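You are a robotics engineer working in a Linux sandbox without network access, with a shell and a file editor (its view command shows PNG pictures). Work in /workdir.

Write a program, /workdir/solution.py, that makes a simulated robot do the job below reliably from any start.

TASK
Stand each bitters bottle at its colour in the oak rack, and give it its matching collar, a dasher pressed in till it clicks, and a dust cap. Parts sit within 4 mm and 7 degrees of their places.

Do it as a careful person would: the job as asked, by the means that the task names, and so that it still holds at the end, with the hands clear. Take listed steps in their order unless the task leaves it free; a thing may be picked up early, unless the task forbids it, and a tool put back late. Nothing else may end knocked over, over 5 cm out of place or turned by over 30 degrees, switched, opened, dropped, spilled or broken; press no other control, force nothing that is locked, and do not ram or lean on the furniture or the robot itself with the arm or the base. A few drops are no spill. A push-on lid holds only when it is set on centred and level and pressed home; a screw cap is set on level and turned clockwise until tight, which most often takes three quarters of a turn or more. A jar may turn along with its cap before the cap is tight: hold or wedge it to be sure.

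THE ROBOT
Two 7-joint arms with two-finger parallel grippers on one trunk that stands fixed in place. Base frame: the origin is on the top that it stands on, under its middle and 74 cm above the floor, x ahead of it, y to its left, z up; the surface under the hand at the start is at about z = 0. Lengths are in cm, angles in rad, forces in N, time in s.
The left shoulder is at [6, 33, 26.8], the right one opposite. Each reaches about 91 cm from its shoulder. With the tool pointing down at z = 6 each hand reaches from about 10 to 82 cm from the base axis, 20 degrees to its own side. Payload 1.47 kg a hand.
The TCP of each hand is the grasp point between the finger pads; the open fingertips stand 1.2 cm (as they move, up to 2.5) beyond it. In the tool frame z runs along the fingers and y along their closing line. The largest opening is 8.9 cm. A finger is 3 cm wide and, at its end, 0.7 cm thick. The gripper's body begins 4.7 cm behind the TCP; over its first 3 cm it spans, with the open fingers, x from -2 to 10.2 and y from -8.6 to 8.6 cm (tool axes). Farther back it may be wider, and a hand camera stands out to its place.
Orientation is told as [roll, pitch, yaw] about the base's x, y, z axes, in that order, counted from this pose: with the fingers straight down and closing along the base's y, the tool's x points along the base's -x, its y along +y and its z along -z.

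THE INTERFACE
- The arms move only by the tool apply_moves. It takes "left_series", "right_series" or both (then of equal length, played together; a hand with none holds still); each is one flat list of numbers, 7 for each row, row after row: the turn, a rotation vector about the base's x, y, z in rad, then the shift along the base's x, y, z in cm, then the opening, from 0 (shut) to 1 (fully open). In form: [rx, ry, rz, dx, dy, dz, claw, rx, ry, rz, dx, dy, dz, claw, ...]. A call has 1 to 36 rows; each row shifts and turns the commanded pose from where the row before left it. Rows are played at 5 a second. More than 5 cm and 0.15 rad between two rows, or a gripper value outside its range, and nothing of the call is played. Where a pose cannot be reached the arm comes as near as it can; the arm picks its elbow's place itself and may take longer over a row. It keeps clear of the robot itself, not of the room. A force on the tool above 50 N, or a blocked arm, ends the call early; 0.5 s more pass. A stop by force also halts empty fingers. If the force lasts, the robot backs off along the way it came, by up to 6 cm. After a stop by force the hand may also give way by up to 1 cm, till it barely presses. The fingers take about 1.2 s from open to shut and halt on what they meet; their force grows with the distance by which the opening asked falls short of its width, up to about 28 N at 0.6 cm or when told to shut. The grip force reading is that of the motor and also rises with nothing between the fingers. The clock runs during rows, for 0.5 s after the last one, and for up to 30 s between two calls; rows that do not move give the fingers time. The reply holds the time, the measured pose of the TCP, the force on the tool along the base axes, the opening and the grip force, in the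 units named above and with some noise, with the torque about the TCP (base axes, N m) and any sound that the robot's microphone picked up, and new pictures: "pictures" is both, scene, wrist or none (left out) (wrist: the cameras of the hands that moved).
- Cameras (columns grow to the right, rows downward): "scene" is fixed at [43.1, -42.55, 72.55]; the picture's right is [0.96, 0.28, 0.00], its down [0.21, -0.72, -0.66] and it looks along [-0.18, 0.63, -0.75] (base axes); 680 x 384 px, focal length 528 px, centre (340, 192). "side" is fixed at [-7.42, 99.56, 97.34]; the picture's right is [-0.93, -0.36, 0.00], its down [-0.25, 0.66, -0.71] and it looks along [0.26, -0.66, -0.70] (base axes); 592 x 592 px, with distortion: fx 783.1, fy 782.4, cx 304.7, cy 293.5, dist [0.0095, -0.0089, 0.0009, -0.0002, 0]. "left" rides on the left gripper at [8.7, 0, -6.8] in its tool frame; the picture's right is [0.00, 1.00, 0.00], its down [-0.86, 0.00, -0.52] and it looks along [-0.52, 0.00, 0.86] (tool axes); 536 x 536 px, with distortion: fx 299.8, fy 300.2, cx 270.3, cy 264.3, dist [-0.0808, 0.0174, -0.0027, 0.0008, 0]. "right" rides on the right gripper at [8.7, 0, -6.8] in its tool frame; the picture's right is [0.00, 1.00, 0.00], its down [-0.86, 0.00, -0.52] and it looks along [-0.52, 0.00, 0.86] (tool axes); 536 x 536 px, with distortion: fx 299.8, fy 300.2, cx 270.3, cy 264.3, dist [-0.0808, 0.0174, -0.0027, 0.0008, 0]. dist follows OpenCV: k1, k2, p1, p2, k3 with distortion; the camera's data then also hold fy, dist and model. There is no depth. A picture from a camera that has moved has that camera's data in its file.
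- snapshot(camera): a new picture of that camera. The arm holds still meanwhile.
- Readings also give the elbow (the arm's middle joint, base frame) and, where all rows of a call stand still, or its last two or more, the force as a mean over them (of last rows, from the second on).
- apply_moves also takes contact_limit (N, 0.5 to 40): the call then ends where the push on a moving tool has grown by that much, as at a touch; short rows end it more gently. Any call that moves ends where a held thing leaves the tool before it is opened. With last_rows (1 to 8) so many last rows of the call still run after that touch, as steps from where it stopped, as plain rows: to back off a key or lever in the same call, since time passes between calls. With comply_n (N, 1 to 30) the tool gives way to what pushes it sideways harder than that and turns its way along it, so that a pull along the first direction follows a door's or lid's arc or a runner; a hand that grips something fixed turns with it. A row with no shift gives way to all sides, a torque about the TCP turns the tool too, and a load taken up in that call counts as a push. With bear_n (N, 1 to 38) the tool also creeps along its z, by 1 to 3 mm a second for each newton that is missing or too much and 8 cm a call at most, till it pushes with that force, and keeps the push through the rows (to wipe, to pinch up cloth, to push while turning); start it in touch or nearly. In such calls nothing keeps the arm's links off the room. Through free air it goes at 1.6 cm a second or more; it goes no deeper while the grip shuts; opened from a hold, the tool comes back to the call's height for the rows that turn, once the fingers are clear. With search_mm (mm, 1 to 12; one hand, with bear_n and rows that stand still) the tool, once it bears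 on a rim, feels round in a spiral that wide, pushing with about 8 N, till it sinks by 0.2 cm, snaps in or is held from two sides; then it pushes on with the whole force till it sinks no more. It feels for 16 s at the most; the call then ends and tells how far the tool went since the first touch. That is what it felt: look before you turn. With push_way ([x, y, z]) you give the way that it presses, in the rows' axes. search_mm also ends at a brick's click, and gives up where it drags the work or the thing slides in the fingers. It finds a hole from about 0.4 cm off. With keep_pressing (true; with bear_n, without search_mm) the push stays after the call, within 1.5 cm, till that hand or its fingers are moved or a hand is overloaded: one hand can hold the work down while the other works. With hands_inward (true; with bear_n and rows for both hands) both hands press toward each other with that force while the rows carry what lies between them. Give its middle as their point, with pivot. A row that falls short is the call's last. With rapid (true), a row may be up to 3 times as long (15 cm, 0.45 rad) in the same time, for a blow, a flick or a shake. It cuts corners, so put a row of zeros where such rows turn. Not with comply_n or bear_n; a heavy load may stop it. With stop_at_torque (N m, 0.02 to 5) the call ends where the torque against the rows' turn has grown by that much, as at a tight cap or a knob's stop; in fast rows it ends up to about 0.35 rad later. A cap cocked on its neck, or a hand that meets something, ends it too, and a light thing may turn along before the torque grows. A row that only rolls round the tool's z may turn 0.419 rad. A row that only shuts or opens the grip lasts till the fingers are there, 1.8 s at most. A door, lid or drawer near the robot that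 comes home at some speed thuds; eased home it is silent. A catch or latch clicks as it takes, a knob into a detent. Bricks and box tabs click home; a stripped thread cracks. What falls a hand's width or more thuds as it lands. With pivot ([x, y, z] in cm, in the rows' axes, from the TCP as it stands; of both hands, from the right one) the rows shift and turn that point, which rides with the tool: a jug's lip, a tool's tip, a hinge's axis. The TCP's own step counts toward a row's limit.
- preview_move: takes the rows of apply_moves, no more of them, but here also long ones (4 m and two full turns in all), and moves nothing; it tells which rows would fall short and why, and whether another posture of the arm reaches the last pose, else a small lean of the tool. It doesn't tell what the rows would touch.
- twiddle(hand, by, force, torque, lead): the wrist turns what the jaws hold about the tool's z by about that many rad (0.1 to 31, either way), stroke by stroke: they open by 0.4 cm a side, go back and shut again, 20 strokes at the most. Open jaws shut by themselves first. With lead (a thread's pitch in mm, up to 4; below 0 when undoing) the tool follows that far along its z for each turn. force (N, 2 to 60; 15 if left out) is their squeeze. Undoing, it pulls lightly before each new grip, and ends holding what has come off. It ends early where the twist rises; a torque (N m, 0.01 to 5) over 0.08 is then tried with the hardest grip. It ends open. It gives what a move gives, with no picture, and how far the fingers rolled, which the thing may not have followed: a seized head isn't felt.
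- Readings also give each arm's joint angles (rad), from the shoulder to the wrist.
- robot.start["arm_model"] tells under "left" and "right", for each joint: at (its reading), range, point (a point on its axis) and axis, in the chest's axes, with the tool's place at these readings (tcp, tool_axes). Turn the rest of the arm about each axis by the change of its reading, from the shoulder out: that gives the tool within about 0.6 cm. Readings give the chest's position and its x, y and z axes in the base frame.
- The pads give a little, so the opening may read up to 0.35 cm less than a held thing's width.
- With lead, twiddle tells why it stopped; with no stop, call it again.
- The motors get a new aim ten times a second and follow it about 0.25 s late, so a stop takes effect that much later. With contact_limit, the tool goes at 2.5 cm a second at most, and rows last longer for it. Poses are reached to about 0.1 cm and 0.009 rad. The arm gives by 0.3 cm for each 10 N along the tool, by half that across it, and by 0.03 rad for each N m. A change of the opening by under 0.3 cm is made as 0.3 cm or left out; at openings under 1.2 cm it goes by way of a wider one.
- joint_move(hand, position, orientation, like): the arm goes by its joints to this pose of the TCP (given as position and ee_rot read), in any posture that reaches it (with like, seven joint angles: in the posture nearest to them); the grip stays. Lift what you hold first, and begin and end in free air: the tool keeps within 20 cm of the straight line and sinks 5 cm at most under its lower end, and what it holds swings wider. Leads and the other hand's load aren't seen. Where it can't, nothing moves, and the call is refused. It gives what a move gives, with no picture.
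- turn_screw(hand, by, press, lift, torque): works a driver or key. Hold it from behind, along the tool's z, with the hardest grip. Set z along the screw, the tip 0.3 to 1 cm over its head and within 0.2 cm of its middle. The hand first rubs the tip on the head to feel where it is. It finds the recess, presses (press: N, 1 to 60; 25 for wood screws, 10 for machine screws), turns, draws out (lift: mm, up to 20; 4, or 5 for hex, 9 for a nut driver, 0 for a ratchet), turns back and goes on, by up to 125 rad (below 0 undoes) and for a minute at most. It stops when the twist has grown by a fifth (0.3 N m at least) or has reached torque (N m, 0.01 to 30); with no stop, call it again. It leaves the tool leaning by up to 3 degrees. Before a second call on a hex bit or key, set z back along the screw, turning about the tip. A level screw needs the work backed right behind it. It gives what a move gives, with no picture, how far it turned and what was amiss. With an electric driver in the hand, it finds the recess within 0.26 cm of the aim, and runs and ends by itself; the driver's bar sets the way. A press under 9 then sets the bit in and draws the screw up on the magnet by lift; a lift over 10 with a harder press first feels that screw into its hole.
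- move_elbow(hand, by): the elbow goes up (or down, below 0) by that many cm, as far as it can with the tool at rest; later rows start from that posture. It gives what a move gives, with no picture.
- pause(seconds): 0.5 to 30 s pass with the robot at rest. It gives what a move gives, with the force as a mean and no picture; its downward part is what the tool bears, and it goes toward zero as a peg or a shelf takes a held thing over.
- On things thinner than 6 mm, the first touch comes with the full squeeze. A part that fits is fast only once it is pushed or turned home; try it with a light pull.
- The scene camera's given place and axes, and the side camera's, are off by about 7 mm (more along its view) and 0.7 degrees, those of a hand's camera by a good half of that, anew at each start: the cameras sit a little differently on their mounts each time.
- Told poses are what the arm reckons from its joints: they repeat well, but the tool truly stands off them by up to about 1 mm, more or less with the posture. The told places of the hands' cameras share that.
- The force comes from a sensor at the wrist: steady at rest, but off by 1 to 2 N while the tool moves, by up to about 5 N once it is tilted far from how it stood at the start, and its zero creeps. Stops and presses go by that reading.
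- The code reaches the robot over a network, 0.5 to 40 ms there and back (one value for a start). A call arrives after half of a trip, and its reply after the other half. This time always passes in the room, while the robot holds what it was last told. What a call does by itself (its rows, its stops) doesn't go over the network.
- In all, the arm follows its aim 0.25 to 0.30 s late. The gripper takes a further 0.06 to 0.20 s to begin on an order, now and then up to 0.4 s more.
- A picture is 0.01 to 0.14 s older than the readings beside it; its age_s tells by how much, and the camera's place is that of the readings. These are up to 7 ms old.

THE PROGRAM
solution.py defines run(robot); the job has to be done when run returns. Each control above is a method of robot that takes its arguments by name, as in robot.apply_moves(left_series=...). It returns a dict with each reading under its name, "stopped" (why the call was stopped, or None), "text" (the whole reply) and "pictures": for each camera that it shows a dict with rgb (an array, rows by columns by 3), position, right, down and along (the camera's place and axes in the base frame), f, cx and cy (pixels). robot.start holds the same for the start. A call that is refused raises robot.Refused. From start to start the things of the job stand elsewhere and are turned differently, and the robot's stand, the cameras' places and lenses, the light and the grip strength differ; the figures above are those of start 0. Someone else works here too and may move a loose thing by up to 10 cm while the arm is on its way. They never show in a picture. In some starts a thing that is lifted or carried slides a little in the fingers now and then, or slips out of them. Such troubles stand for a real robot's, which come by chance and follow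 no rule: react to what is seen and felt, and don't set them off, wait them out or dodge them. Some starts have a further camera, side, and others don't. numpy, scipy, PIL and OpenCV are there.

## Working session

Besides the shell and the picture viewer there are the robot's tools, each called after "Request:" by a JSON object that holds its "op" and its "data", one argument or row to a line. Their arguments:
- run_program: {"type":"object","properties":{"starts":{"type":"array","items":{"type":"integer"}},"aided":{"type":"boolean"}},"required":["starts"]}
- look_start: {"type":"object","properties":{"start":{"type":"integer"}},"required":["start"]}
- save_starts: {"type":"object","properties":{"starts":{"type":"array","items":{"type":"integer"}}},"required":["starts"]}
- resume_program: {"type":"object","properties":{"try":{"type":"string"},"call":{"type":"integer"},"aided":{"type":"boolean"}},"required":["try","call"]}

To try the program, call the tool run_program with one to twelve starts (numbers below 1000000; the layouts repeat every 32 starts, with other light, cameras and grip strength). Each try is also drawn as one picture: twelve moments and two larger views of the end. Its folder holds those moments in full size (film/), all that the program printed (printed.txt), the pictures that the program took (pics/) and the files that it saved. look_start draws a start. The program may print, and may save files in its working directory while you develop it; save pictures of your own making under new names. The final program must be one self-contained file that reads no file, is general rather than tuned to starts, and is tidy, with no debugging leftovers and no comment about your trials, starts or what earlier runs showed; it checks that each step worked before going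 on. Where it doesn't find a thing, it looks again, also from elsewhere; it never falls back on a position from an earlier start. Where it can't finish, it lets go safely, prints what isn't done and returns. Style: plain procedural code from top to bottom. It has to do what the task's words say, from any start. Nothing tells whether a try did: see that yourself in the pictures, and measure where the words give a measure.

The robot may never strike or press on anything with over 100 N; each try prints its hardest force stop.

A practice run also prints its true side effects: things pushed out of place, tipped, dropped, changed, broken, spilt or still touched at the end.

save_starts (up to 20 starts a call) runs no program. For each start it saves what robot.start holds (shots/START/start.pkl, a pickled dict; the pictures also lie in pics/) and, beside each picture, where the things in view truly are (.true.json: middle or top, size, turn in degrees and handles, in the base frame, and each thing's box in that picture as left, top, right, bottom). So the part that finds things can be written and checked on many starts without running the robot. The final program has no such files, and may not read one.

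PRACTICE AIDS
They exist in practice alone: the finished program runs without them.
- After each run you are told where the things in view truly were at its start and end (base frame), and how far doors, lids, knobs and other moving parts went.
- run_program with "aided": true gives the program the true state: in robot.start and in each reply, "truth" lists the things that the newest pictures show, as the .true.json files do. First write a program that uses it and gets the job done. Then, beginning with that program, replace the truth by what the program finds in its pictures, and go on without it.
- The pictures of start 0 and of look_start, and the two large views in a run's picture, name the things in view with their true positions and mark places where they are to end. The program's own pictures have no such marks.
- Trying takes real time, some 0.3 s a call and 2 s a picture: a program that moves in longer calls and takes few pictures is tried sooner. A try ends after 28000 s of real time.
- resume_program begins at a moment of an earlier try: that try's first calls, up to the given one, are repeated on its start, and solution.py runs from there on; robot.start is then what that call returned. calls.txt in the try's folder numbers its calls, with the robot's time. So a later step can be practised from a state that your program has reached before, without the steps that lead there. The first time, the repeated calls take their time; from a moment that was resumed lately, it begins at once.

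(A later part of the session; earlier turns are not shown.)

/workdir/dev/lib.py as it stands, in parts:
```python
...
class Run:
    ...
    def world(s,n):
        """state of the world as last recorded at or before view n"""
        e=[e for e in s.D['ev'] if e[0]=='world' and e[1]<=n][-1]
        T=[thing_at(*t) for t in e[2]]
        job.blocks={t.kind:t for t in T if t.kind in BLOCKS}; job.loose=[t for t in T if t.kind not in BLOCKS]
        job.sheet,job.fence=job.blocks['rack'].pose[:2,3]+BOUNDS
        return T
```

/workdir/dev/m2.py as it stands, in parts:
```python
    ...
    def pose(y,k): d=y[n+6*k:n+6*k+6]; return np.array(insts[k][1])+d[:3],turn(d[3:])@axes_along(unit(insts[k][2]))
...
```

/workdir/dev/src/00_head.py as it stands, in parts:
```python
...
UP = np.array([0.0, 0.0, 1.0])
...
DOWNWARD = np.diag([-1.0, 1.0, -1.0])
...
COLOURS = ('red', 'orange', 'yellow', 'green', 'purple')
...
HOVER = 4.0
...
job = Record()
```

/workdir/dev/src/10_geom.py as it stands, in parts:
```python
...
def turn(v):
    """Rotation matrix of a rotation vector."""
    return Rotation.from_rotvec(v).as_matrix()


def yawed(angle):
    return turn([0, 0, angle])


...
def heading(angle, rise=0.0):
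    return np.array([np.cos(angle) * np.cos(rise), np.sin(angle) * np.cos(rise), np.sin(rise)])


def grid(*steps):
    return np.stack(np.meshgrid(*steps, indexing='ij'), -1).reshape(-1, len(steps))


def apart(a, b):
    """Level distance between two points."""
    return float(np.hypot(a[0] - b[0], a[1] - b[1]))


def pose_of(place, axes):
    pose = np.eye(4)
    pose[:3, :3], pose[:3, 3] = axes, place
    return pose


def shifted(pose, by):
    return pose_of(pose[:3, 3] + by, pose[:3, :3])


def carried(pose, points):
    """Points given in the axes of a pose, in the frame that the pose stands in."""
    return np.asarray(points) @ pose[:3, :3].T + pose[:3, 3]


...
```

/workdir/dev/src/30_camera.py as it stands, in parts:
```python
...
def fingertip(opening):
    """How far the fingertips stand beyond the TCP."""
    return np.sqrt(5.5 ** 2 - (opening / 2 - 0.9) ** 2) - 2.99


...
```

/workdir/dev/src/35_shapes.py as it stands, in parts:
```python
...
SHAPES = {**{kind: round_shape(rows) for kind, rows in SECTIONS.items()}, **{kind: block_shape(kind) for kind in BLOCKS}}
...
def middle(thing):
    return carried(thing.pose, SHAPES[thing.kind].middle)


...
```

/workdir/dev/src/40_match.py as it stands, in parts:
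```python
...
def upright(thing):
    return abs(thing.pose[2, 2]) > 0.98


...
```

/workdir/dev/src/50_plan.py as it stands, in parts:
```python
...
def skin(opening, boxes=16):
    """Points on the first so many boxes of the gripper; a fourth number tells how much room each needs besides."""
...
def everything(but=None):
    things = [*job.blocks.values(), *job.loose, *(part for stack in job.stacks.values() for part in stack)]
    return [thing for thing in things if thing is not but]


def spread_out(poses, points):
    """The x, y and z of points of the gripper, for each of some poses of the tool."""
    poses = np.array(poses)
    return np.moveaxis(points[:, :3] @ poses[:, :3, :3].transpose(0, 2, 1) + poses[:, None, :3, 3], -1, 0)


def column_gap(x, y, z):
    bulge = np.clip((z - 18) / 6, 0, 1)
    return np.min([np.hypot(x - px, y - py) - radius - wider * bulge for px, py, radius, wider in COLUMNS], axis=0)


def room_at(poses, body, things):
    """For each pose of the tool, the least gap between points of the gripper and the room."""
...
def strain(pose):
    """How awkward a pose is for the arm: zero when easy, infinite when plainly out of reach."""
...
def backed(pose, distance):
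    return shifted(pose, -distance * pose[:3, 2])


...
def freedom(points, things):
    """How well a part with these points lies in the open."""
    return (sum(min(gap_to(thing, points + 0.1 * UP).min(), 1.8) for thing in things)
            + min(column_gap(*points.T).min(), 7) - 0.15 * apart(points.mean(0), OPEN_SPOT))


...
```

```bash
cd /workdir/dev && cat src/60_look.py src/70_job.py
```

```text
# ---------------------------------------------------------------- getting about and looking


def go_to(pose, speed=1.0, onward=()):
    """Takes the hand and its load over the things to a pose, if it could go onward from there. Tells if it is there."""
    ways = route(job.aim, pose, laden(job.load) if job.load else skin(reading('grip_width')), everything())
    if not ways or not in_reach(ways + [line(a, b) for a, b in zip([pose, *onward], onward)]):
        return False
    return follow(ways, speed)


def unwind(swung=0.7):
    """Brings the arm back to its usual posture, high over the table, if its elbow or wrist has swung so far."""
    joints, (x, y, z, _, yaw) = reading('joint angles'), READY
    if max(abs(joints[2]), abs(joints[4])) < swung:
        return
    if not go_to(station(*READY)):
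        glide(raised(job.aim, z, skin(OPENING)))
    try:
        job.reply = job.robot.joint_move(hand=job.hand, position=[x, y, z], orientation=[0, 0, yaw], like=POSTURE)
    except job.robot.Refused:
        return
    job.aim = told_pose()


def visit(pose):
    """Goes to a pose, if need be by way of the arm's usual posture. Tells whether the hand is there."""
    if go_to(pose):
        return True
    unwind(0)
    return go_to(pose)


def look_over():
    """Pictures of the whole table, each time from somewhat different places. The first ones calibrate the camera."""
    unwind()
    aside = min(job.looks, 1) * np.array([*(3 * heading(2.4 * job.looks))[:2], 2, -0.1, 0])
    views = [photograph() for place in SURVEY if visit(station(*(place + aside)))]
    job.looks += 1
    job.calibrated = job.calibrated or calibrate(views)
    return views


def look_round(spot, distance, count, past=(), along=np.zeros(3)):
    """Pictures of a spot from several sides and past some things, with the fingertips about so far from it."""
    unwind(1.2)
    body, options, views, sides = skin(reading('grip_width')), [], [], []
    for pitch, yaw in grid([-0.45, -0.2, 0.1, 0.4], np.arange(16) * np.pi / 8):
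        tool = backed(station(*spot, pitch, yaw), distance + 1.5)
        side = unit(carried(tool, CAMERA_PLACE) - spot)
        sight = spot + np.sign(side @ along) * along + np.outer(np.arange(1, 12, 0.5), side)
        hidden = any(gap_to(thing, sight).min() < 0.2 for thing in past)
        options.append((strain(tool) + cramp([tool])[0] + 6 * hidden - 2 * abs(side @ along), side, tool))
    options = [option for option in options if option[0] < np.inf and room_at(option[2:], body, everything()) > 1.5]
    for _ in range(min(15, len(options))):
        options.sort(key=lambda option: option[0] + sum(4 * max(0, option[1] @ side - 0.2) for side in sides))
        _, side, tool = options.pop(0)
        if len(views) < count and go_to(tool):
            views.append(photograph())
            sides.append(side)
    return views


def having_in_sight(thing, views):
    """The views that should show a loose thing, past the other things."""
    others = everything(but=thing)
    thing.beside = neighbours(middle(thing), others)
    return showing(views, middle(thing), 6, [other for other in others if other.kind != 'cap'])


def still_there(thing, views):
    """Whether a loose thing is about where it was, as far as the views can tell."""
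    views = having_in_sight(thing, views)
    if len(views) < 2 or thing.kind == 'cup':
        return True
    before = middle(thing)
    sharpen(slide(thing, views, 0.4), views)
    if apart(before, middle(thing)) > 0.25:
        thing.views = []
    return thing.score > LIKELY[thing.kind]


def forget(thing):
    job.loose = [other for other in job.loose if other is not thing]


def of_sort(things, sort):
    """The things of a kind and colour."""
    return [thing for thing in things if (thing.kind, thing.tone) == sort]


def take_stock(views, stock):
    """Strikes off the loose things that the views no longer show, and finds those of the stock that are missing."""
    job.loose = [thing for thing in job.loose if still_there(thing, views)]
    for (kind, tone), count in stock.items():
        count -= len(of_sort(everything(), (kind, tone)))
        if kind == 'dasher' and count > 0:
            standing = [dasher for dasher in find_standing_dashers(views) if not overlaps(dasher, job.loose)]
            job.loose += standing[:count]
            count -= len(standing)
        if count > 0:
            job.loose += find_loose(kind, tone, count, views, everything())


def restack(colour, spot):
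    for part in job.stacks[colour]:
        part.pose = pose_of([spot[0], spot[1], SEATS[part.kind]], np.eye(3))


def survey():
    """Looks over the whole table and brings all that is known about it up to date."""
    views = look_over()
    for kind in BLOCKS:
        before, found = job.blocks.get(kind), find_block(kind, views)
        if before is None or found.score > 1.5 * agreement(before, views)[0]:
            job.blocks[kind] = found
            for colour in [colour for colour in COLOURS if job.stacks[colour] and kind == 'rack']:
                restack(colour, carried(found.pose @ inv(before.pose), job.stacks[colour][0].pose[:3, 3]))
    if not job.holes:
        job.sheet, job.fence = job.blocks['rack'].pose[:2, 3] + BOUNDS
    if not any(job.stacks.values()):
        job.holes = rack_colours(views)
    take_stock(views, {**PARTS, **CUPS})


def look_for(spot):
    """Searches round a spot for the parts that are missing."""
    views = look_round(np.array([spot[0], spot[1], 2.0]), 17, 4)
    if len(views) > 1:
        take_stock(views, PARTS)


def loose_parts(sort):
    """The loose parts of a sort. While none is known, the table is searched: as a whole, then corner by corner."""
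    if not of_sort(job.loose, sort):
        survey()
    for spot in CORNERS:
        if not of_sort(job.loose, sort):
            look_for(spot)
    return of_sort(job.loose, sort)


def examine(part):
    """Looks closely at a part, unless it plainly stands the right way up. Tells whether it is there."""
    if part.views or (part.pose[2, 2] > 0.98 and part.score > SURE[part.kind]):
        return True
    others = everything(but=part)
    part.views = views = look_round(middle(part), 5, 3, others, part.pose[:3, 2] * (part.kind == 'cap'))
    if not views:
        return part.score > SURE[part.kind]
    part.beside = neighbours(middle(part), others)
    same = righted(sharpen(slide(twin(part), views, 0.4), views), views)
    other = settle(part.kind, part.tone, middle(part), views, 0.6, others)
    best = other if other.score > same.score + 0.04 else same
    part.pose, part.score = best.pose, best.score
    return part.score > LIKELY[part.kind] + 0.07 * (job.round == 0)


def doubt(part):
    """Strikes off a part that isn't there after all. At its spot, only a sure match counts from now on."""
    forget(part)
    job.doubted.append(part)


def check_stock():
    """Examines the loose parts, and searches again if one was mistaken, so that none lies unknown in the way."""
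    for _ in range(2):
        mistaken = [part for part in job.loose if part.kind != 'cup' and not examine(part)]
        if not mistaken:
            return
        for part in mistaken:
            doubt(part)
        survey()


# ---------------------------------------------------------------- handling the parts


def aim_finely(pose):
    """Goes to a pose and takes out what the arm is off by. Tells whether it is there."""
    arrived = glide(pose, 0.4)
    for _ in range(2):
        shift, spin = pose[:3, 3] - told_pose()[:3, 3], turn_between(pose[:3, :3], told_pose()[:3, :3])
        if arrived and (norm(shift) > 0.04 or norm(spin) > 0.012):
            arrived = play([pose_of(job.aim[:3, 3] + 0.8 * shift, turn(0.8 * spin) @ job.aim[:3, :3])])
    return arrived


def feel(way, speed):
    """Moves at so many cm a second until the hand touches something. Tells whether it did."""
    return not glide(shifted(job.aim, way), speed / 22, contact_limit=4)


def holding():
    return abs(reading('grip_width') - job.load.size) < 0.35


def load_pose():
    return told_pose() @ job.load.grip


def last_look(part):
    """Looks at a part from just above it and follows a small shift. Tells whether it is there as it was."""
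    views = having_in_sight(part, [photograph()])
    if not views:
        return True
    seen = slide(twin(part), views, 0.4)
    trace('last', target=seen, view=views[0], was=part.pose)
    if seen.score < LIKELY[part.kind] * (1 - 0.06 * job.misses):
        return False
    if apart(middle(seen), middle(part)) < 0.3:
        views += part.views
    part.pose = locate(part, views, STANDING if upright(part) else LYING, 0.4, np.eye(3)[:2]).pose
    return part.kind != 'cap' or right_way(part, views) > -0.3


def pick(hold):
    """Takes a part as planned. Tells whether it is in the hand."""
    part, planned = hold.part, hold.part.pose
    set_jaws(hold.opening)
    if follow(hold.there) and last_look(part):
        tool = part.pose @ inv(planned) @ hold.tool
        if aim_finely(backed(tool, 2.8)) and not feel(2.8 * tool[:3, 2], 2.0):
            set_jaws(0)
            off = carried(inv(told_pose()), tool[:3, 3])
            hold.grip, job.load = shifted(hold.grip, off * [1, 0, 1]), hold
            if reading('grip_width') < 0.3:
                doubt(part)
        if not (job.load and holding() and glide(shifted(job.aim, hold.up), 0.3) and holding()):
            let_go(hold)
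    forget(part)
    return job.load is not None


def let_go(hold):
    """Opens the jaws and draws the hand back. Gives the spot where the part was."""
    spot, job.load = (told_pose() @ hold.grip)[:3, 3], None
    set_jaws(hold.opening)
    glide(backed(job.aim, HOVER + 1))
    return spot


def carry(goals, lift):
    """Takes the held part to so high above one of its goals. Tells whether it is there."""
    for _ in range(2):
        for end in endings(job.load, goals, -0.05)[:8]:
            if go_to(shifted(end, lift * UP), 0.7, [shifted(end, -2 * UP)]) or not holding():
                return holding()
        unwind(0)
    return False


def in_hand(view):
    """The held part where it was when a view was taken."""
    return thing_at(job.load.part.kind, job.load.part.tone, view.tool @ job.load.grip)


def measure_grip(view):
    """Finds the held part, which is about upright, in a view, and takes note if it has slid between the pads."""
    was, closing = in_hand(view), view.tool[:3, 1]
    axes = tool_axes(closing, unit(UP - closing[2] * closing))
    held = locate(was, [view], (0.05, 0.02, 0.3, 0.005, 0.03, 0.005), 1.0, axes.T[2:], axes)
    trace('grip', held=held, view=view, was=was.pose)
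    moved, tilted = abs((middle(held) - middle(was)) @ axes), norm(held.pose[:3, 2] - was.pose[:3, 2])
    if held.score > 0.45 and (moved[0] > 0.11 or moved[2] > 0.2 or tilted > 0.055):
        job.load.grip = inv(view.tool) @ held.pose


def seat_of(kind, colour):
    """Where the origin of a part belongs."""
    stack = job.stacks[colour]
    x, y, _ = stack[0].pose[:3, 3] if stack else carried(job.blocks['rack'].pose, RACK_HOLES[job.holes[colour]])
    return np.array([x, y, SEATS[kind]])


def sight_seat(colour, view):
    """The seat of the held part, as a view shows what it is to go on. None if it doesn't show that."""
    stack, rack, held = job.stacks[colour], job.blocks['rack'], in_hand(view)
    base = rack if not stack else stack[-1] if held.kind == 'cap' else stack[0]
    seen = thing_at(base.kind, base.tone, base.pose, [held] + [thing for thing in [rack] + stack if thing is not base])
    seen = locate(seen, [view], (0.12, 0.12, 0.08, 1e-4, 1e-4, 1e-4 if stack else 0.005), 0.6, np.eye(3)[:2])
    trace('seat', target=seen, view=view, was=base.pose)
    good = seen.score > 0.24 - 0.025 * job.misses
    return carried(seen.pose @ inv(base.pose), seat_of(held.kind, colour)) if good else None


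def look_past_load():
    """A picture from a little to the side, where the held part doesn't hide what is under it."""
    here = job.aim
    go_to(shifted(here, 3 * UP + 4 * here[:3, :3] @ CAMERA_AXES[:, 1]), 0.7)
    view = photograph()
    go_to(here, 0.7)
    return view


def tool_for(place):
    """The pose of the tool, near its present one, in which the held part stands upright at a place."""
    axes = (job.aim @ job.load.grip)[:3, :3]
    return pose_of(place, turn(swing(axes[:, 2], UP)) @ axes) @ inv(job.load.grip)


def line_up(colour):
    """Brings the held part over its seat and looks at both. Gives the seat as it is seen, or None."""
    kind = job.load.part.kind
    seat, lift = seat_of(kind, colour), ENTRIES[kind] + HOVER
    for _ in range(3):
        if apart(load_pose()[:3, 3], seat) < 1 and load_pose()[2, 2] > 0.995:
            glide(tool_for(seat + lift * UP))
        elif not carry(seat_poses(seat), lift):
            return None
        view, grip = photograph(), job.load.grip
        if not holding():
            return None
        measure_grip(view)
        if norm(job.load.grip[:3, 2] - grip[:3, 2]) < 0.1:
            seen = sight_seat(colour, view)
            return sight_seat(colour, look_past_load()) if seen is None else seen
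    return None


def insert(colour):
    """Lowers the held part onto its seat, trying a little to the side when it meets a rim. Tells whether it is in."""
    entry, job.clicked = ENTRIES[job.load.part.kind], False
    for number, (along, across) in enumerate(PROBES):
        if along == across == 0:
            seat = line_up(colour)
        closing = unit(job.aim[:3, 1] * [1, 1, 0])
        aside = along * np.cross(closing, UP) + across * closing
        if seat is None or not aim_finely(tool_for(seat + aside + (entry + 0.7) * UP)):
            return False
        touched = feel(-(entry + 2) * UP, 0.9)
        height = load_pose()[2, 3] - seat[2]
        trace('probe', kind=job.load.part.kind, number=number, height=height, touched=touched)
        if not holding() or not touched or job.clicked or height < 0.45 * entry:
            return holding() and (touched or job.clicked)
        glide(shifted(job.aim, (entry + 0.7 - height) * UP), 0.3)
    return False


def press_home(dasher):
    """Presses a dasher in with the fingertips on its flange, until it clicks. Tells whether they met it."""
    axes = turn(swing(job.aim[:3, 2], -UP)) @ job.aim[:3, :3]
    over = pose_of(dasher.pose[:3, 3] + (1.55 + fingertip(1.2)) * UP, axes)
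    if not visit(shifted(over, 3 * UP)):
        return False
    set_jaws(1.25)
    arrived, free = aim_finely(over), np.array(reading('force'))
    met = arrived and feel(-1.25 * UP, 0.9)
    for _ in range(16):
        force = reading('force') - free
        if met and not job.clicked and force[2] < 40:
            play([shifted(job.aim, [0.02 * force[0], 0.02 * force[1], -0.22])])
            trace('push', force=force)
    trace('press', clicked=job.clicked, met=met, at=told_pose()[:3, 3] - over[:3, 3])
    glide(shifted(over, HOVER * UP), 0.3)
    return met


def seen_on_seat(kind, colour, views):
    """The part as the views show it on its seat; None if they don't."""
    seat = seat_of(kind, colour)
    beside = [job.blocks['rack']] + [other for other in job.stacks[colour] if other.kind != kind]
    part = thing_at(kind, PART_TONES.get(kind, colour), pose_of(seat, np.eye(3)), beside)
    part = locate(part, views, (0.15, 0.15, 0.05 if kind == 'bottle' else 0.2, 0.01, 0.01, 1e-4), 0.3, np.eye(3)[:2])
    if views: trace('sits', target=part, view=views[0], was=pose_of(seat, np.eye(3)))
    return part if part.score > SEATED[kind] and norm(part.pose[:3, 3] - seat) < 0.45 else None


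def confirm(kind, colour, views):
    """The part as it sits on its seat, by these views or else by a closer look; None if it isn't there."""
    above = np.r_[seat_of(kind, colour)[:2], 15]
    return seen_on_seat(kind, colour, views) or seen_on_seat(kind, colour, look_round(above, 4, 3))


def adopt(kind, colour, views):
    """Counts a part as fitted if it is seen on its seat; a dasher is also felt and pressed home. Tells if it is."""
    seat, part = seat_of(kind, colour), confirm(kind, colour, views)
    if part is None:
        return False
    job.stacks[colour].append(part)
    restack(colour, seat if kind in ('collar', 'cap') else part.pose[:3, 3])
    presses = [press_home(part) for _ in range(3) if kind == 'dasher' and not job.clicked]
    part.home = kind != 'dasher' or job.clicked
    if not part.home and not any(presses):
        job.stacks[colour].pop()
    return part.home or any(presses)


def put_down():
    """Puts the held part on a free spot, in whatever pose if need be. Gives the spot where it left the hand."""
    part, grip = job.load.part, job.load.grip
    anyhow = [(0, station(*free_spot(part) + 11 * UP, 0, yaw) @ grip) for yaw in np.arange(12) * np.pi / 6]
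    if carry(resting_poses(part), 2) or (holding() and carry(anyhow, 2)) or holding():
        feel(-job.aim[2, 3] * UP, 1.0)
    return let_go(job.load)


def shove(part):
    """Pushes or rolls a part a little way with the shut fingertips. Tells whether there was a way to try."""
    set_jaws(0)
    for tool, way in shoves(part)[:40]:
        if go_to(backed(tool, HOVER), onward=[tool, shifted(tool, way)]):
            trace('nudge', at=tool[:3, 3], z=tool[:3, 2], x=tool[:3, 0], way=way)
            if aim_finely(shifted(tool, 0.6 * UP)):
                feel(-0.8 * UP, 0.9)
                glide(shifted(job.aim, way), 0.06, contact_limit=12)
            glide(backed(job.aim, HOVER), 0.3)
            return True
    return False


def loosen(parts):
    """Moves one of some parts to where it is easier to take. Gives the spot, or None if there is no way to."""
    for part in parts:
        hold = plan_move(part, resting_poses(part), 2)
        if hold:
            return put_down() if pick(hold) else middle(part)
    for part in parts:
        if part.kind != 'bottle' and shove(part):
            forget(part)
            return middle(part)
    return None


def place(colour):
    """Fits the held part and checks that it sits. Tells whether it does."""
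    kind = job.load.part.kind
    kept = not insert(colour) and holding()
    spot = put_down() if kept else let_go(job.load)
    if apart(spot, seat_of(kind, colour)) < 3 and adopt(kind, colour, [photograph()]):
        return True
    if kept:
        survey()
    else:
        look_for(spot)
    return False


def fit(kind, colour):
    """Finds a part of this kind for one bottle and fits it, or gives up after some attempts."""
    def attempts_on(part):
        return sum(apart(spot, middle(part)) < 1 for spot in tried)

    tried, job.clicked = [], False
    if job.round and adopt(kind, colour, []):
        return
    for job.misses in range(10):
        parts = loose_parts((kind, PART_TONES.get(kind, colour)))
        if not parts:
            return
        parts.sort(key=lambda part: (attempts_on(part), part.pose[2, 2] < 0.98, -part.score))
        part = parts[0]
        trace('try', kind=kind, colour=colour, attempt=job.misses, part=part)
        found = examine(part)
        tried.append(middle(part))
        if not found:
            doubt(part)
            look_for(middle(part))
            continue
        unwind()
        sure = kind != 'cap' or upright(part) or right_way(part, part.views) > 0.3
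        if kind == 'cap' and not upright(part): trace('way', votes=float(right_way(part, part.views)))
        hold = sure and plan_move(part, seat_poses(seat_of(kind, colour)), ENTRIES[kind] + HOVER)
        trace('plan', hold=hold)
        if hold and not pick(hold):
            look_for(middle(part))
        elif hold and place(colour):
            return
        elif not hold and all(map(attempts_on, parts)):
            spot = loosen(parts)
            if spot is not None:
                look_for(spot)
            elif part.score < SURE[kind]:
                doubt(part)
            else:
                return


def inspect():
    """Looks at the rack once more, and strikes off the topmost parts that are no longer on it."""
    views = look_round(middle(job.blocks['rack']) + 14 * UP, 10, 3)
    for colour, stack in job.stacks.items():
        while stack and not confirm(stack[-1].kind, colour, showing(views, middle(stack[-1]), 3)):
            stack.pop()


def shortfalls():
    missing = [f'the {kind} for {colour} is not fitted' for colour in COLOURS
               for kind in list(SEATS)[len(job.stacks[colour]):]]
    return missing + [f'the dasher for {colour} did not click' for colour in COLOURS
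                      for part in job.stacks[colour] if not part.home]


def run(robot):
    job.robot, job.reply, job.load, job.clicked = robot, robot.start, None, False
    job.white, job.mount, job.calibrated, job.looks = np.float32([200, 200, 200]), np.zeros(6), False, 0
    job.blocks, job.holes, job.sheet, job.fence = {}, {}, 52.0, MAP_Y[0]
    job.loose, job.stacks = [], {colour: [] for colour in COLOURS}
    job.misses, job.dice = 0, np.random.default_rng(0)
    use('right')
    go_to(station(*PARKED))
    use('left')
    for job.round in range(3):
        job.doubted = []
        survey()
        for level, kind in enumerate(SEATS):
            if kind == 'collar':
                check_stock()
            for colour in reversed(COLOURS):
                if len(job.stacks[colour]) == level:
                    fit(kind, colour)
        inspect()
        if all(len(stack) == len(SEATS) for stack in job.stacks.values()):
            break
    visit(station(*READY))
    print('Not done: ' + '; '.join(shortfalls()) + '.' if shortfalls() else 'All five bottles are complete.')
```

```bash
cd /workdir/dev && cat t34.py; echo ------; cat x_dev.py; echo -----; cat build.py; echo ----; cat lib.py; echo ----; cat an.py; ls ../runs | tail -30
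```

```text
exec(open('/workdir/dev/lib.py').read())
R=Run('019_start21'); T=R.world(72); job.loose=[t for t in job.loose if t.kind in('cap','cup') and t.pose[2,3]<5]
job.holes={c:i for i,c in enumerate(COLOURS)}
p=min(job.loose,key=lambda t:apart(middle(t),(6,33))); print(middle(p),p.pose[:3,2],job.blocks['board'].pose[:3,3])
for hand in BASES:
    job.hand,job.base=hand,BASES[hand]
    H=sorted(holds(p,p.pose),key=lambda h:h.cost); seen=set(); print(hand,len(H))
    for h in H:
        if h.stance in seen: continue
        seen.add(h.stance); ap=[backed(h.tool,d) for d in (4,2.5,1,0)]
        print(' ',round(h.cost,2),h.size,h.tool[:3,2],h.tool[:3,0],h.grip[:3,3],len(endings(h,resting_poses(p),.1)),room_at(ap,skin(h.opening),everything(but=p)).min().round(2),column_gap(*spread_out([h.tool],skin(3.,14))).min().round(2))
    print(' rolls',len(shoves(p)),[(a[:3,3].round(1),a[:3,2].round(2),w.round(1)) for a,w in shoves(p)[:3]])
------
import pickle, time, traceback, os
LOG=open('trace.txt','w'); RAW=[]; EV=[]; STATE=[]
def out(*a):
    print(f"[{job.reply['t']:.0f}|{NCALL[0]}]",*a,file=LOG); LOG.flush()
def fmt(v):
    if isinstance(v,np.ndarray): return str(np.round(v,2).tolist()).replace(' ','')
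    if isinstance(v,float): return f'{v:.2f}'
    if isinstance(v,Record) and hasattr(v,'kind'): return f"{v.kind}/{v.tone}@{fmt(middle(v))}a{fmt(v.pose[:3,2]) if v.pose[2,2]<.999 else ''}s{v.score:.2f}"
    if isinstance(v,Record) and hasattr(v,'stance'): return f"cost{v.cost:.2f} z{fmt(v.tool[:3,2])} x{fmt(v.tool[:3,0])} grip{fmt(v.grip[:3,3])}{fmt(v.grip[:3,2])} w{v.size}/{v.opening:.1f}"
    return str(v)
def trace(tag,**k):
    view=k.pop('view',None); was=k.pop('was',None); t=k.get('held') or k.get('target')
    if was is not None:
        A=view.tool[:3,:3] if tag=='grip' else np.eye(3)
        k['d']=(middle(t)-carried(was,SHAPES[t.kind].middle))@A; k['r']=np.degrees(swing(was[:3,2],t.pose[:3,2])@A).round(0)
        EV.append((tag,view.n,t.kind,t.tone,t.pose.copy(),was.copy(),[(b.kind,b.tone,b.pose.copy()) for b in t.beside]))
    out(tag,*[f'{a}={fmt(b)}' for a,b in k.items()])
NCALL=[0]
class Spy:
    def __init__(s,r): s.r=r; s.start=r.start; s.Refused=r.Refused
    def __getattr__(s,n):
        def f(**k):
            try: r=getattr(s.r,n)(**k)
            except s.Refused as e: out('  ! REFUSED',n,str(e)[:150]); raise
            NCALL[0]+=1
            if n=='joint_move': out('  jm',np.round(job.reply[k['hand']+'_joint angles'],1))
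            if n=='preview_move':
                bad=[v for a,v in r.items() if 'fall short' in a]
                if bad: out('  preview',str(bad)[:150])
                return r
            extra=[l[:110] for l in r['text'].split('\n') if not l.startswith(('left_','right_','t:','chest','left joints','right joints')) and 'as much as was asked' not in l]
            if extra and n!='move_elbow': out('  !',n,extra,'w',r.get('left_grip_width'))
            if 'left_elbow' in r: STATE.append((NCALL[0],r['t'],*r['left_position'],*r['left_force'],r['left_grip_width'],*r['left_elbow'],*r['left_joint angles']))
            return r
        return f
_view_of=view_of
def view_of(picture,place,opening):
    v=_view_of(picture,place,opening); v.n=len(RAW)
    RAW.append(dict(picture={**picture,'rgb':cv2.imencode('.png',picture['rgb'])[1]},place=place,opening=opening,call=NCALL[0],t=job.reply['t'],truth=job.reply.get('truth'))); return v
def wrap(name,post=None):
    g=globals(); f=g[name]
    def w(*a,**k):
        t=time.time(); n=len(RAW); r=f(*a,**k); out(name,f'views{n}-{len(RAW)} {time.time()-t:.0f}s',post(r,*a) if post else ''); return r
    g[name]=w
def wanted():
    have=[(t.kind,t.tone) for t in everything()]
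    return {k:n-have.count(k) for k,n in {**PARTS,**CUPS}.items() if n!=have.count(k)}
def world(): return [(t.kind,t.tone,t.pose.copy()) for t in everything()]
def _s(r,*a):
    EV.append(('world',len(RAW),world())); return 'wanted '+str(wanted())+' odd: '+' '.join(fmt(t) for t in job.loose if not t.pose[2,2]>.98 or t.score<SURE[t.kind] and t.kind!='cup')
wrap('survey',_s); wrap('look_for',_s); wrap('examine',lambda r,p:f'{r} {fmt(p)}'); wrap('loosen',lambda r,p:fmt(r)); wrap('pick',lambda r,hold:f'{r} {fmt(hold.part)} w{reading("grip_width")}'); wrap('put_down',lambda r:fmt(r)); wrap('carry',lambda r,*a:f'{r} z{fmt(job.aim[:3,2])} x{fmt(job.aim[:3,0])}'); wrap('inspect',_s)
_run=run
def run(robot):
    t=time.time()
    try: _run(Spy(robot))
    except Exception: out('CRASH',traceback.format_exc()); print(traceback.format_exc()[-600:])
    out('end',round(time.time()-t),{c:len(s) for c,s in job.stacks.items()})
    pickle.dump(dict(raw=RAW,ev=EV,mount=job.mount,state=np.array(STATE)),open('log.pkl','wb'))
-----
#!/usr/bin/env python3
# build.py [main file]  -> solution.py
import sys,glob
src=''.join(open(f).read() for f in sorted(glob.glob('/workdir/dev/src/*.py')))
for f in sys.argv[1:]: src+='\n\n'+open(f).read()
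open('/workdir/solution.py','w').write(src.rstrip()+'\n')
compile(src,'solution.py','exec')
print(len(src.splitlines()),'lines')
----
import glob,pickle,json,time,sys,os
exec(''.join(open(f).read() for f in sorted(glob.glob('/workdir/dev/src/*.py'))))
np.set_printoptions(precision=3,suppress=True,linewidth=200)
def reset():
    job.white=np.float32([200,200,200]); job.mount=np.zeros(6); job.hand='left'; job.base=BASES['left']; job.holes={}; job.fence=-28; job.aim=station(*READY); job.claw=1; job.reply={'left_joint angles':[0]*7,'left_grip_width':3.0}
def old_views(run,hand='left'):
    st,log=pickle.load(open(f'/workdir/runs/{run}/log.pkl','rb'))
    return [view_of(hand,(e[2] if len(e)>2 else e[1])['pictures'][hand],e[1][hand+'_position'],e[1][hand+'_grip_width']) for e in log if e[0]==hand]
def truth_of(start):
    return json.load(open(f'/workdir/shots/{start%32}/pics/000_scene.true.json'))['things']
def u8(rgb): return (rgb[...,::-1]*200).clip(0,255).astype(np.uint8)
def tile(ims,cols,out='/workdir/dev/a.png'):
    ims=[i if i.ndim==3 else cv2.cvtColor(i,cv2.COLOR_GRAY2BGR) for i in ims]
    h=max(i.shape[0] for i in ims);w=max(i.shape[1] for i in ims)
    M=np.zeros(((len(ims)+cols-1)//cols*h,cols*w,3),np.uint8)
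    for i,im in enumerate(ims): M[i//cols*h:i//cols*h+im.shape[0],i%cols*w:i%cols*w+im.shape[1]]=im
    cv2.imwrite(out,M)
RUNS={0:'008_start0',3:'006_start3',28:'006_start28',35:'007_start35',40:'007_start40'}
def draw(view,things,scale=1,crop=None,size=300):
    if crop is not None:
        c=pixels(view,crop[0]); s=size/2/(crop[1]*300/norm(view.camera[:3,3]-crop[0])); o=size/2-s*c; sz=(size,size)
    else: s=scale; o=np.zeros(2); sz=(int(536*s),)*2
    im=cv2.warpAffine(u8(view.rgb),np.array([[s,0,o[0]],[0,s,o[1]]]),sz,flags=cv2.INTER_CUBIC)
    for t in things:
        for a in pixels(view,outline(t,view)[0])*s+o: cv2.circle(im,(int(round(a[0])),int(round(a[1]))),0 if crop is None else 1,(255,255,0),-1)
    return im
def vs_truth(t,T):
    c=middle(t); m=[x for x in T if t.kind in x['name'].split()[-1] and (t.tone not in COLOURS or t.tone in x['name'])]
    s=f'{t.kind:6s} {t.tone:6s} {c.round(2)} tilt {np.degrees(np.arccos(t.pose[2,2].clip(-1,1))):.0f} sc {t.score:.2f}'
    if m:
        x=min(m,key=lambda x:norm(c-x['centre'])); e=c-x['centre']; s+=f" err {e.round(2)} T{x['tilt']}"+(' BAD' if norm(e)>.3 else '')
    return s
def sub(p,a,b):
    p='/workdir/dev/src/'+p; s=open(p).read(); assert s.count(a)==1,(p,s.count(a),a); open(p,'w').write(s.replace(a,b))
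def trace(*a,**k): pass
class Run:
    def __init__(s,name):
        s.D=pickle.load(open(glob.glob(f'/workdir/runs/{name}/log.pkl')[-1],'rb')); reset(); m=s.D['mount']; job.mount=m['left'] if isinstance(m,dict) else m; s.cache={}
        job.load=None; job.misses=0; job.stuck=[]; job.dice=np.random.default_rng(0); job.doubted=[]; job.round=0; job.stacks={c:[] for c in COLOURS}; job.loose=[]; job.blocks={}; job.sheet=52
    def view(s,n):
        if n not in s.cache:
            r=s.D['raw'][n]; p={**r['picture'],'rgb':cv2.imdecode(r['picture']['rgb'],1)}
            s.cache[n]=view_of(p,r['place'],r['opening']); s.cache[n].n=n
        return s.cache[n]
    def views(s,a,b): return [s.view(n) for n in range(a,b)]
    def truth(s,n): return s.D['raw'][n]['truth']
    def world(s,n):
        """state of the world as last recorded at or before view n"""
        e=[e for e in s.D['ev'] if e[0]=='world' and e[1]<=n][-1]
        T=[thing_at(*t) for t in e[2]]
        job.blocks={t.kind:t for t in T if t.kind in BLOCKS}; job.loose=[t for t in T if t.kind not in BLOCKS]
        job.sheet,job.fence=job.blocks['rack'].pose[:2,3]+BOUNDS
        return T
----
#!/usr/bin/env python3
import sys,pickle,re,glob,numpy as np
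np.set_printoptions(precision=2,suppress=True,linewidth=200)
def short(l):
    l=re.sub(r'(-?\d+\.\d\d+)',lambda m:f'{float(m[1]):.1f}' if abs(float(m[1]))>=1 else m[1],l)
    for a,b in (('/black',''),('/cork',''),('wanted {} ',''),('odd: ',''),("left hand out of reach, approached as far as the arm can: ",'SHORT '),('apply_moves ',''),('; the commanded pose is now the measured one',''),('-0.0,','0,'),('0.0,','0,'),('kind=',''),('colour=',''),('attempt=','#'),('part=',''),('target=',''),('held=',''),('views','v')): l=l.replace(a,b) if a not in('-0.0,','0.0,') else re.sub(r'(?<![\d.])'+a.replace('.','\\.'),b,l)
    return l
for pat in sys.argv[1:]:
  for run in sorted(glob.glob('/workdir/runs/'+pat)):
    print('=====',run.split('/')[-1])
    L=open(run+'/trace.txt').read().split('\n'); prev=0; N=[]; seen={}; skipped=0
    for l in L:
        b=l.split('] ',1)[-1]; tag=b.split(' ')[0]; show=True
        if tag=='try': show='attempt=0' not in l
        elif tag=='plan': show='None' in l or 'False' in l
        elif tag=='carry': show='False' in l
        elif tag=='examine': show='False' in l
        elif tag=='way': show=float(l.split('=')[-1])<0.5
        elif tag=='push': show=False; prev=eval(re.search(r'force=(\S+)',l)[1])[2]
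        elif b.startswith('  jm') or tag in('inspect',): show=False
        elif tag=='pick': show='True' not in l or 'right' in l
        elif tag=='probe':
            show=False; n=int(re.search(r'number=(\d+)',l)[1]); h=float(re.search(r'height=(\S+)',l)[1])
            if n: N.append(round(h,2))
            if (h<0.5 and (n or abs(h)>0.25)) or n==15: show=True; l+=f' {N[:2]}'; N=[]
        elif tag in('grip','seat','sits','last'):
            d=np.array(eval(re.search(r' d=(\S+)',l)[1])); r=np.array(eval(re.search(r' r=(\S+)',l)[1])); s=float(re.search(r's(-?\d\.\d\d) ',l)[1])
            show=abs(d).max()>(0.19 if tag=='grip' else 0.29) or abs(r).max()>3 or s<0.33
        elif tag=='press': show='True' not in l
        elif 'heard: snap' in l or 'preview' in l: show=False
        if show:
            key=re.sub(r'[-\d.]+','',b)[:70] if tag not in('grip','probe','survey') else l; seen[key]=seen.get(key,0)+1
            if seen[key]<=2: print(short(l)[:185])
            else: skipped+=1
    try: D=pickle.load(open(run+'/log.pkl','rb'))
    except Exception: continue
    S=D['state']; print('skipped',skipped,'click N',prev,'elbow zmin',S[:,11].min(),'Fmax',np.linalg.norm(S[:,5:8],axis=1).max().round(1),'views',len(D['raw']))
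016_start46
016_start48
016_start55
016_start60
017_start11
017_start12
017_start4
017_start48
017_start60
017_start9
018_start10
018_start13
018_start15
018_start17
018_start18
018_start19
018_start5
018_start7
018_start80
018_start92
019_start13
019_start20
019_start21
019_start22
019_start25
019_start26
019_start27
019_start29
019_start30
019_start31
```

```bash
cd /workdir/dev && cat > t36.py <<'EOF'
exec(open('/workdir/dev/lib.py').read())
R=Run('019_start21'); T=R.world(72); job.loose=[t for t in job.loose if t.kind in('cap','cup') and t.pose[2,3]<5]
job.holes={c:i for i,c in enumerate(COLOURS)}
p=min(job.loose,key=lambda t:apart(middle(t),(6,33))); print(middle(p),p.pose[:3,2],job.blocks['board'].pose[:3,3], job.blocks['board'].pose[:3,0])
print([ (t.kind,middle(t).round(1)) for t in job.loose])
part=p
rim, others = carried(part.pose, SHAPES[part.kind].edges[:, :3]), everything(but=part)
axis, centre, moves, found = part.pose[:3, 2], middle(part) * [1, 1, 0], [], []
for bearing in np.arctan2(axis[1], axis[0]) + np.arange(8) * np.pi / 4:
    behind = centre + (((rim - centre) @ heading(bearing)).min() - 1.9) * heading(bearing)
    moves.append((behind + (rim[:, 2].min() + 0.4) * UP, bearing, 5.0, 4.5))
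    if not upright(part) and abs(heading(bearing) @ axis) < 0.1:
        moves.append((centre + rim[:, 2].max() * UP, bearing, 3.0, 1.5))
for spot, bearing, travel, shift in moves:
    ahead = heading(bearing)
    gain = np.mean([freedom(rim + share * shift * ahead, others) for share in (0.5, 1)]) - freedom(rim, others)
    print('move',spot.round(1),ahead.round(2),travel,'gain',round(gain,2))
    if gain<=-0.3: continue
    best=[]
    for yaw, lean, aside in grid([0, np.pi], np.arange(-3, 4) * 0.3, [-0.4, 0, 0.4]):
        axes = yawed(bearing + yaw) @ turn([lean, 0, 0]) @ DOWNWARD
        tool = pose_of(spot + aside * np.cross(ahead, UP) - axes @ [0, -0.75 * np.sign(lean), fingertip(0)], axes)
        poses = [backed(tool, HOVER), *(shifted(tool, share * travel * ahead) for share in (0, 0.3, 0.6, 1))]
        cg=column_gap(*spread_out(poses, skin(3.0, 14)[::5])).min(1)
        if aside==0: print('   ',round(yaw,1),round(lean,1),'strain',round(strain(tool),2),'cg',cg.round(1),'room',room_at(poses, skin(0), others).round(1))
EOF
python3 t36.py
```

```text
[14.564 31.121  0.91 ] [ 0.254 -0.967 -0.005] [28.996 21.493  0.   ] [0.001 1.    0.   ]
[('cap', array([23.5,  9.5,  2.9])), ('cup', array([ 42. , -18. ,   4.7])), ('cup', array([ 32.7, -18.4,   4.7])), ('cap', array([14.6, 31.1,  0.9]))]
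move [13.8 34.   0.5] [ 0.25 -0.97  0.  ] 5.0 gain 2.32
    0.0 -0.9 strain 0.77 cg [4.  0.9 1.  1.5 2.6] room [ 1.4 -1.1 -1.1 -1.1 -1.1]
    0.0 -0.6 strain 0.94 cg [ 2.1 -0.2  0.1  0.7  1.9] room [3.  0.5 0.5 0.5 0.5]
    0.0 -0.3 strain inf cg [-1.6 -2.8 -2.3 -1.3  0.3] room [-1.7 -2.  -2.  -1.6 -0.5]
    0.0 0.0 strain inf cg [-6.5 -6.5 -6.3 -6.5 -6.1] room [-7.2 -7.1 -7.1 -7.1 -6.7]
    0.0 0.3 strain inf cg [-8.1 -8.7 -8.5 -9.5 -8.3] room [-10.1 -10.1 -10.2 -10.3  -8.9]
    0.0 0.6 strain 1.75 cg [-7.8 -7.5 -7.3 -7.3 -6. ] room [-9.1 -8.3 -8.3 -8.3 -7.7]
    0.0 0.9 strain 0.89 cg [-5.3 -5.1 -5.2 -4.9 -3.2] room [-5.7 -5.8 -6.  -5.9 -5.7]
    3.1 -0.9 strain 0.89 cg [-5.1 -5.2 -5.2 -4.9 -5.1] room [-5.7 -5.8 -6.  -5.9 -5.9]
    3.1 -0.6 strain 1.75 cg [-7.5 -7.5 -7.7 -7.6 -6.7] room [-9.1 -8.3 -8.3 -8.3 -7.7]
    3.1 -0.3 strain inf cg [-8.8 -9.5 -8.9 -9.7 -8.3] room [-10.1 -10.1 -10.2 -10.3  -8.9]
    3.1 0.0 strain inf cg [-6.5 -6.4 -6.5 -6.5 -6.1] room [-7.2 -7.1 -7.1 -7.1 -6.7]
    3.1 0.3 strain inf cg [-1.1 -2.3 -1.9 -1.   0.6] room [-1.7 -2.  -2.  -1.6 -0.5]
    3.1 0.6 strain 0.94 cg [2.3 0.1 0.2 0.6 1.7] room [3.  0.5 0.5 0.5 0.5]
    3.1 0.9 strain 0.77 cg [3.9 0.8 0.9 1.3 2.2] room [ 1.4 -1.1 -1.1 -1.1 -1.1]
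move [11.7 32.8  0.5] [ 0.86 -0.5   0.  ] 5.0 gain 3.64
    0.0 -0.9 strain 1.34 cg [ 0.5 -1.4 -0.   1.4  3.3] room [ 0.6 -1.5 -0.1  0.5 -0.7]
    0.0 -0.6 strain 1.95 cg [-0.6 -1.8 -0.3  1.1  2.8] room [-1.2 -2.7 -1.6 -0.8 -0.7]
    0.0 -0.3 strain inf cg [-5.4 -4.9 -4.5 -3.7 -2.4] room [-6.6 -5.7 -5.2 -4.4 -3.2]
    0.0 0.0 strain inf cg [-9.2 -9.2 -7.7 -6.2 -4.2] room [-9.8 -9.8 -8.3 -6.8 -4.9]
    0.0 0.3 strain inf cg [-9.2 -8.8 -7.6 -6.1 -4.2] room [-9.8 -9.8 -8.3 -6.8 -5.5]
    0.0 0.6 strain 2.21 cg [-4.2 -3.8 -2.5 -1.3  0.1] room [-4.8 -4.8 -5.8 -6.  -5.5]
    0.0 0.9 strain inf cg [-1.9 -3.4 -2.2 -0.9  1. ] room [-2.4 -4.  -3.8 -3.9 -3.8]
    3.1 -0.9 strain 1.16 cg [-1.9 -2.5 -1.6 -0.6  0.6] room [-2.4 -4.  -2.8 -1.8 -0.5]
    3.1 -0.6 strain 1.74 cg [-3.7 -4.2 -3.6 -2.7 -0.9] room [-4.8 -5.1 -4.9 -3.7 -1.7]
    3.1 -0.3 strain inf cg [-9.1 -8.6 -7.3 -5.9 -4. ] room [-9.8 -9.8 -8.3 -6.8 -4.8]
    3.1 0.0 strain inf cg [-9.2 -8.6 -7.4 -6.  -4.1] room [-9.8 -9.8 -8.3 -6.8 -4.8]
    3.1 0.3 strain inf cg [-5.  -4.1 -3.7 -3.  -1.8] room [-6.6 -5.7 -5.2 -4.4 -3. ]
    3.1 0.6 strain 1.63 cg [-1.  -1.9 -0.4  0.8  2.3] room [-1.2 -2.7 -1.6 -0.5  0.5]
    3.1 0.9 strain 1.07 cg [ 0.1 -1.7 -0.3  1.2  3.1] room [ 0.6 -1.5 -0.1  0.5 -0.7]
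move [11.9 30.4  0.5] [0.97 0.25 0.  ] 5.0 gain 3.11
    0.0 -0.9 strain 1.53 cg [-2.  -2.9 -1.9 -0.7  1.2] room [-3.1 -4.8 -5.1 -5.2 -5. ]
    0.0 -0.6 strain 2.14 cg [-4.6 -4.2 -3.5 -2.8 -1.5] room [-5.5 -5.4 -5.7 -5.9 -5.5]
    0.0 -0.3 strain inf cg [-9.2 -8.8 -7.5 -6.1 -4.2] room [-9.8 -9.8 -8.3 -6.8 -5.5]
    0.0 0.0 strain inf cg [-9.2 -9.2 -7.7 -6.2 -4.2] room [-9.8 -9.8 -8.3 -6.8 -4.8]
    0.0 0.3 strain inf cg [-4.2 -3.7 -2.8 -2.1 -0.8] room [-5.4 -4.4 -4.  -3.4 -2.1]
    0.0 0.6 strain 1.71 cg [ 0.1 -1.4 -0.   1.   2.4] room [-0.1 -1.9 -0.8  0.4  0.5]
    0.0 0.9 strain 1.22 cg [ 1.2 -1.1  0.2  1.5  3.4] room [ 1.6 -0.8  0.4  0.5 -0.4]
    3.1 -0.9 strain 1.03 cg [ 1.2 -1.1  0.2  1.5  3.4] room [ 1.6 -0.8  0.4  0.5 -0.4]
    3.1 -0.6 strain 1.48 cg [ 0.1 -1.4 -0.   1.4  2.9] room [-0.1 -1.9 -0.8  0.4  0.5]
    3.1 -0.3 strain inf cg [-4.8 -3.8 -3.4 -2.8 -1.5] room [-5.4 -4.4 -4.  -3.4 -2.1]
    3.1 0.0 strain inf cg [-9.2 -8.6 -7.5 -6.1 -4.1] room [-9.8 -9.8 -8.3 -6.8 -4.8]
    3.1 0.3 strain inf cg [-9.2 -8.9 -7.6 -6.1 -4.2] room [-9.8 -9.8 -8.3 -6.8 -4.8]
    3.1 0.6 strain 1.8 cg [-4.2 -5.  -3.7 -2.7 -0.9] room [-5.5 -5.6 -5.3 -3.8 -2.1]
    3.1 0.9 strain 1.12 cg [-2.1 -3.7 -2.6 -1.5  0.2] room [-3.1 -4.8 -3.6 -2.8 -1.2]
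move [14.6 31.1  1.8] [0.97 0.25 0.  ] 3.0 gain 1.11
    0.0 -0.9 strain inf cg [ 0.7 -0.9 -0.1  0.7  1.9] room [-2.  -5.1 -5.  -5.1 -5.2]
    0.0 -0.6 strain 2.52 cg [-3.6 -3.5 -3.  -2.4 -1.5] room [-5.1 -5.7 -5.5 -5.9 -5.9]
    0.0 -0.3 strain inf cg [-6.5 -6.4 -5.5 -4.6 -3.4] room [-7.3 -7.1 -6.2 -5.9 -5.9]
    0.0 0.0 strain inf cg [-6.5 -6.5 -5.6 -4.7 -3.5] room [-7.1 -7.1 -6.2 -5.3 -4.1]
    0.0 0.3 strain inf cg [-3.8 -3.2 -2.7 -2.1 -1.2] room [-4.4 -3.8 -3.3 -2.7 -2. ]
    0.0 0.6 strain 1.62 cg [2.2 0.8 1.4 2.1 3. ] room [1.6 0.2 0.5 0.5 0.5]
    0.0 0.9 strain 1.41 cg [3.  1.3 2.1 3.  4.2] room [3.  1.5 1.2 0.5 0.2]
    3.1 -0.9 strain 1.09 cg [3.  1.3 2.1 3.  4.2] room [3.  1.5 1.2 0.5 0.2]
    3.1 -0.6 strain 1.26 cg [2.1 1.1 2.  2.6 3.5] room [1.6 0.2 0.8 1.5 1.8]
    3.1 -0.3 strain inf cg [-3.7 -3.2 -2.7 -2.1 -1.2] room [-4.4 -3.8 -3.3 -2.7 -1.8]
    3.1 0.0 strain inf cg [-6.5 -6.5 -5.6 -4.7 -3.5] room [-7.1 -7.1 -6.2 -5.3 -4.1]
    3.1 0.3 strain inf cg [-6.5 -6.4 -5.5 -4.6 -3.5] room [-7.1 -7.1 -6.2 -5.3 -4.1]
    3.1 0.6 strain 2.07 cg [-3.6 -3.1 -2.4 -1.6 -0.6] room [-4.9 -4.3 -3.7 -3.  -2.1]
    3.1 0.9 strain 1.21 cg [ 0.4 -1.7 -0.9 -0.1  0.8] room [-0.7 -3.  -2.4 -1.6 -0.6]
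move [13.  28.4  0.5] [0.5  0.86 0.  ] 5.0 gain 1.65
    0.0 -0.9 strain 0.96 cg [-5.2 -5.  -5.3 -4.8 -4.7] room [-5.8 -5.8 -5.8 -5.9 -5.6]
    0.0 -0.6 strain 1.84 cg [-8.2 -7.8 -7.1 -8.1 -8.3] room [-8.8 -8.8 -8.8 -8.9 -8.9]
    0.0 -0.3 strain inf cg [-8.9 -8.8 -8.  -9.2 -9.6] room [ -9.9  -9.8  -9.8  -9.9 -10.3]
    0.0 0.0 strain inf cg [-6.1 -5.9 -5.9 -5.9 -6. ] room [-6.7 -6.5 -6.5 -6.5 -6.6]
    0.0 0.3 strain inf cg [-0.6 -1.8 -1.6 -1.   0. ] room [-1.2 -1.4 -1.4 -1.4 -0.9]
    0.0 0.6 strain 0.8 cg [2.9 0.6 0.6 0.8 1.6] room [3.  0.5 0.5 0.5 0.5]
    0.0 0.9 strain 0.74 cg [4.5 1.3 1.3 1.5 2. ] room [ 1.4 -0.7 -1.1 -1.1 -1.1]
    3.1 -0.9 strain 0.74 cg [4.5 1.4 1.4 1.5 2. ] room [ 1.4 -0.7 -1.1 -1.1 -1.1]
    3.1 -0.6 strain 0.8 cg [2.6 0.4 0.5 0.9 1.6] room [3.  0.5 0.5 0.5 0.5]
    3.1 -0.3 strain inf cg [-1.1 -2.3 -2.1 -1.4 -0.1] room [-1.2 -1.4 -1.4 -1.4 -0.9]
    3.1 0.0 strain inf cg [-5.9 -5.9 -5.9 -5.9 -5.6] room [-6.7 -6.5 -6.5 -6.5 -6.6]
    3.1 0.3 strain inf cg [-8.  -8.8 -9.2 -8.7 -9.3] room [ -9.9  -9.8  -9.8  -9.9 -10.3]
    3.1 0.6 strain 1.84 cg [-8.  -8.2 -8.  -7.4 -7.3] room [-8.8 -8.8 -8.8 -8.9 -8.9]
    3.1 0.9 strain 0.96 cg [-5.2 -5.2 -5.2 -5.3 -4.7] room [-5.8 -5.8 -5.8 -5.9 -5.7]
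move [15.3 28.2  0.5] [-0.25  0.97  0.  ] 5.0 gain -1.02
move [17.3 29.5  0.5] [-0.86  0.5   0.  ] 5.0 gain -3.35
move [17.2 31.8  0.5] [-0.97 -0.25  0.  ] 5.0 gain -3.11
move [14.6 31.1  1.8] [-0.97 -0.25  0.  ] 3.0 gain -1.09
move [16.2 34.   0.5] [-0.5  -0.86  0.  ] 5.0 gain -0.31
```

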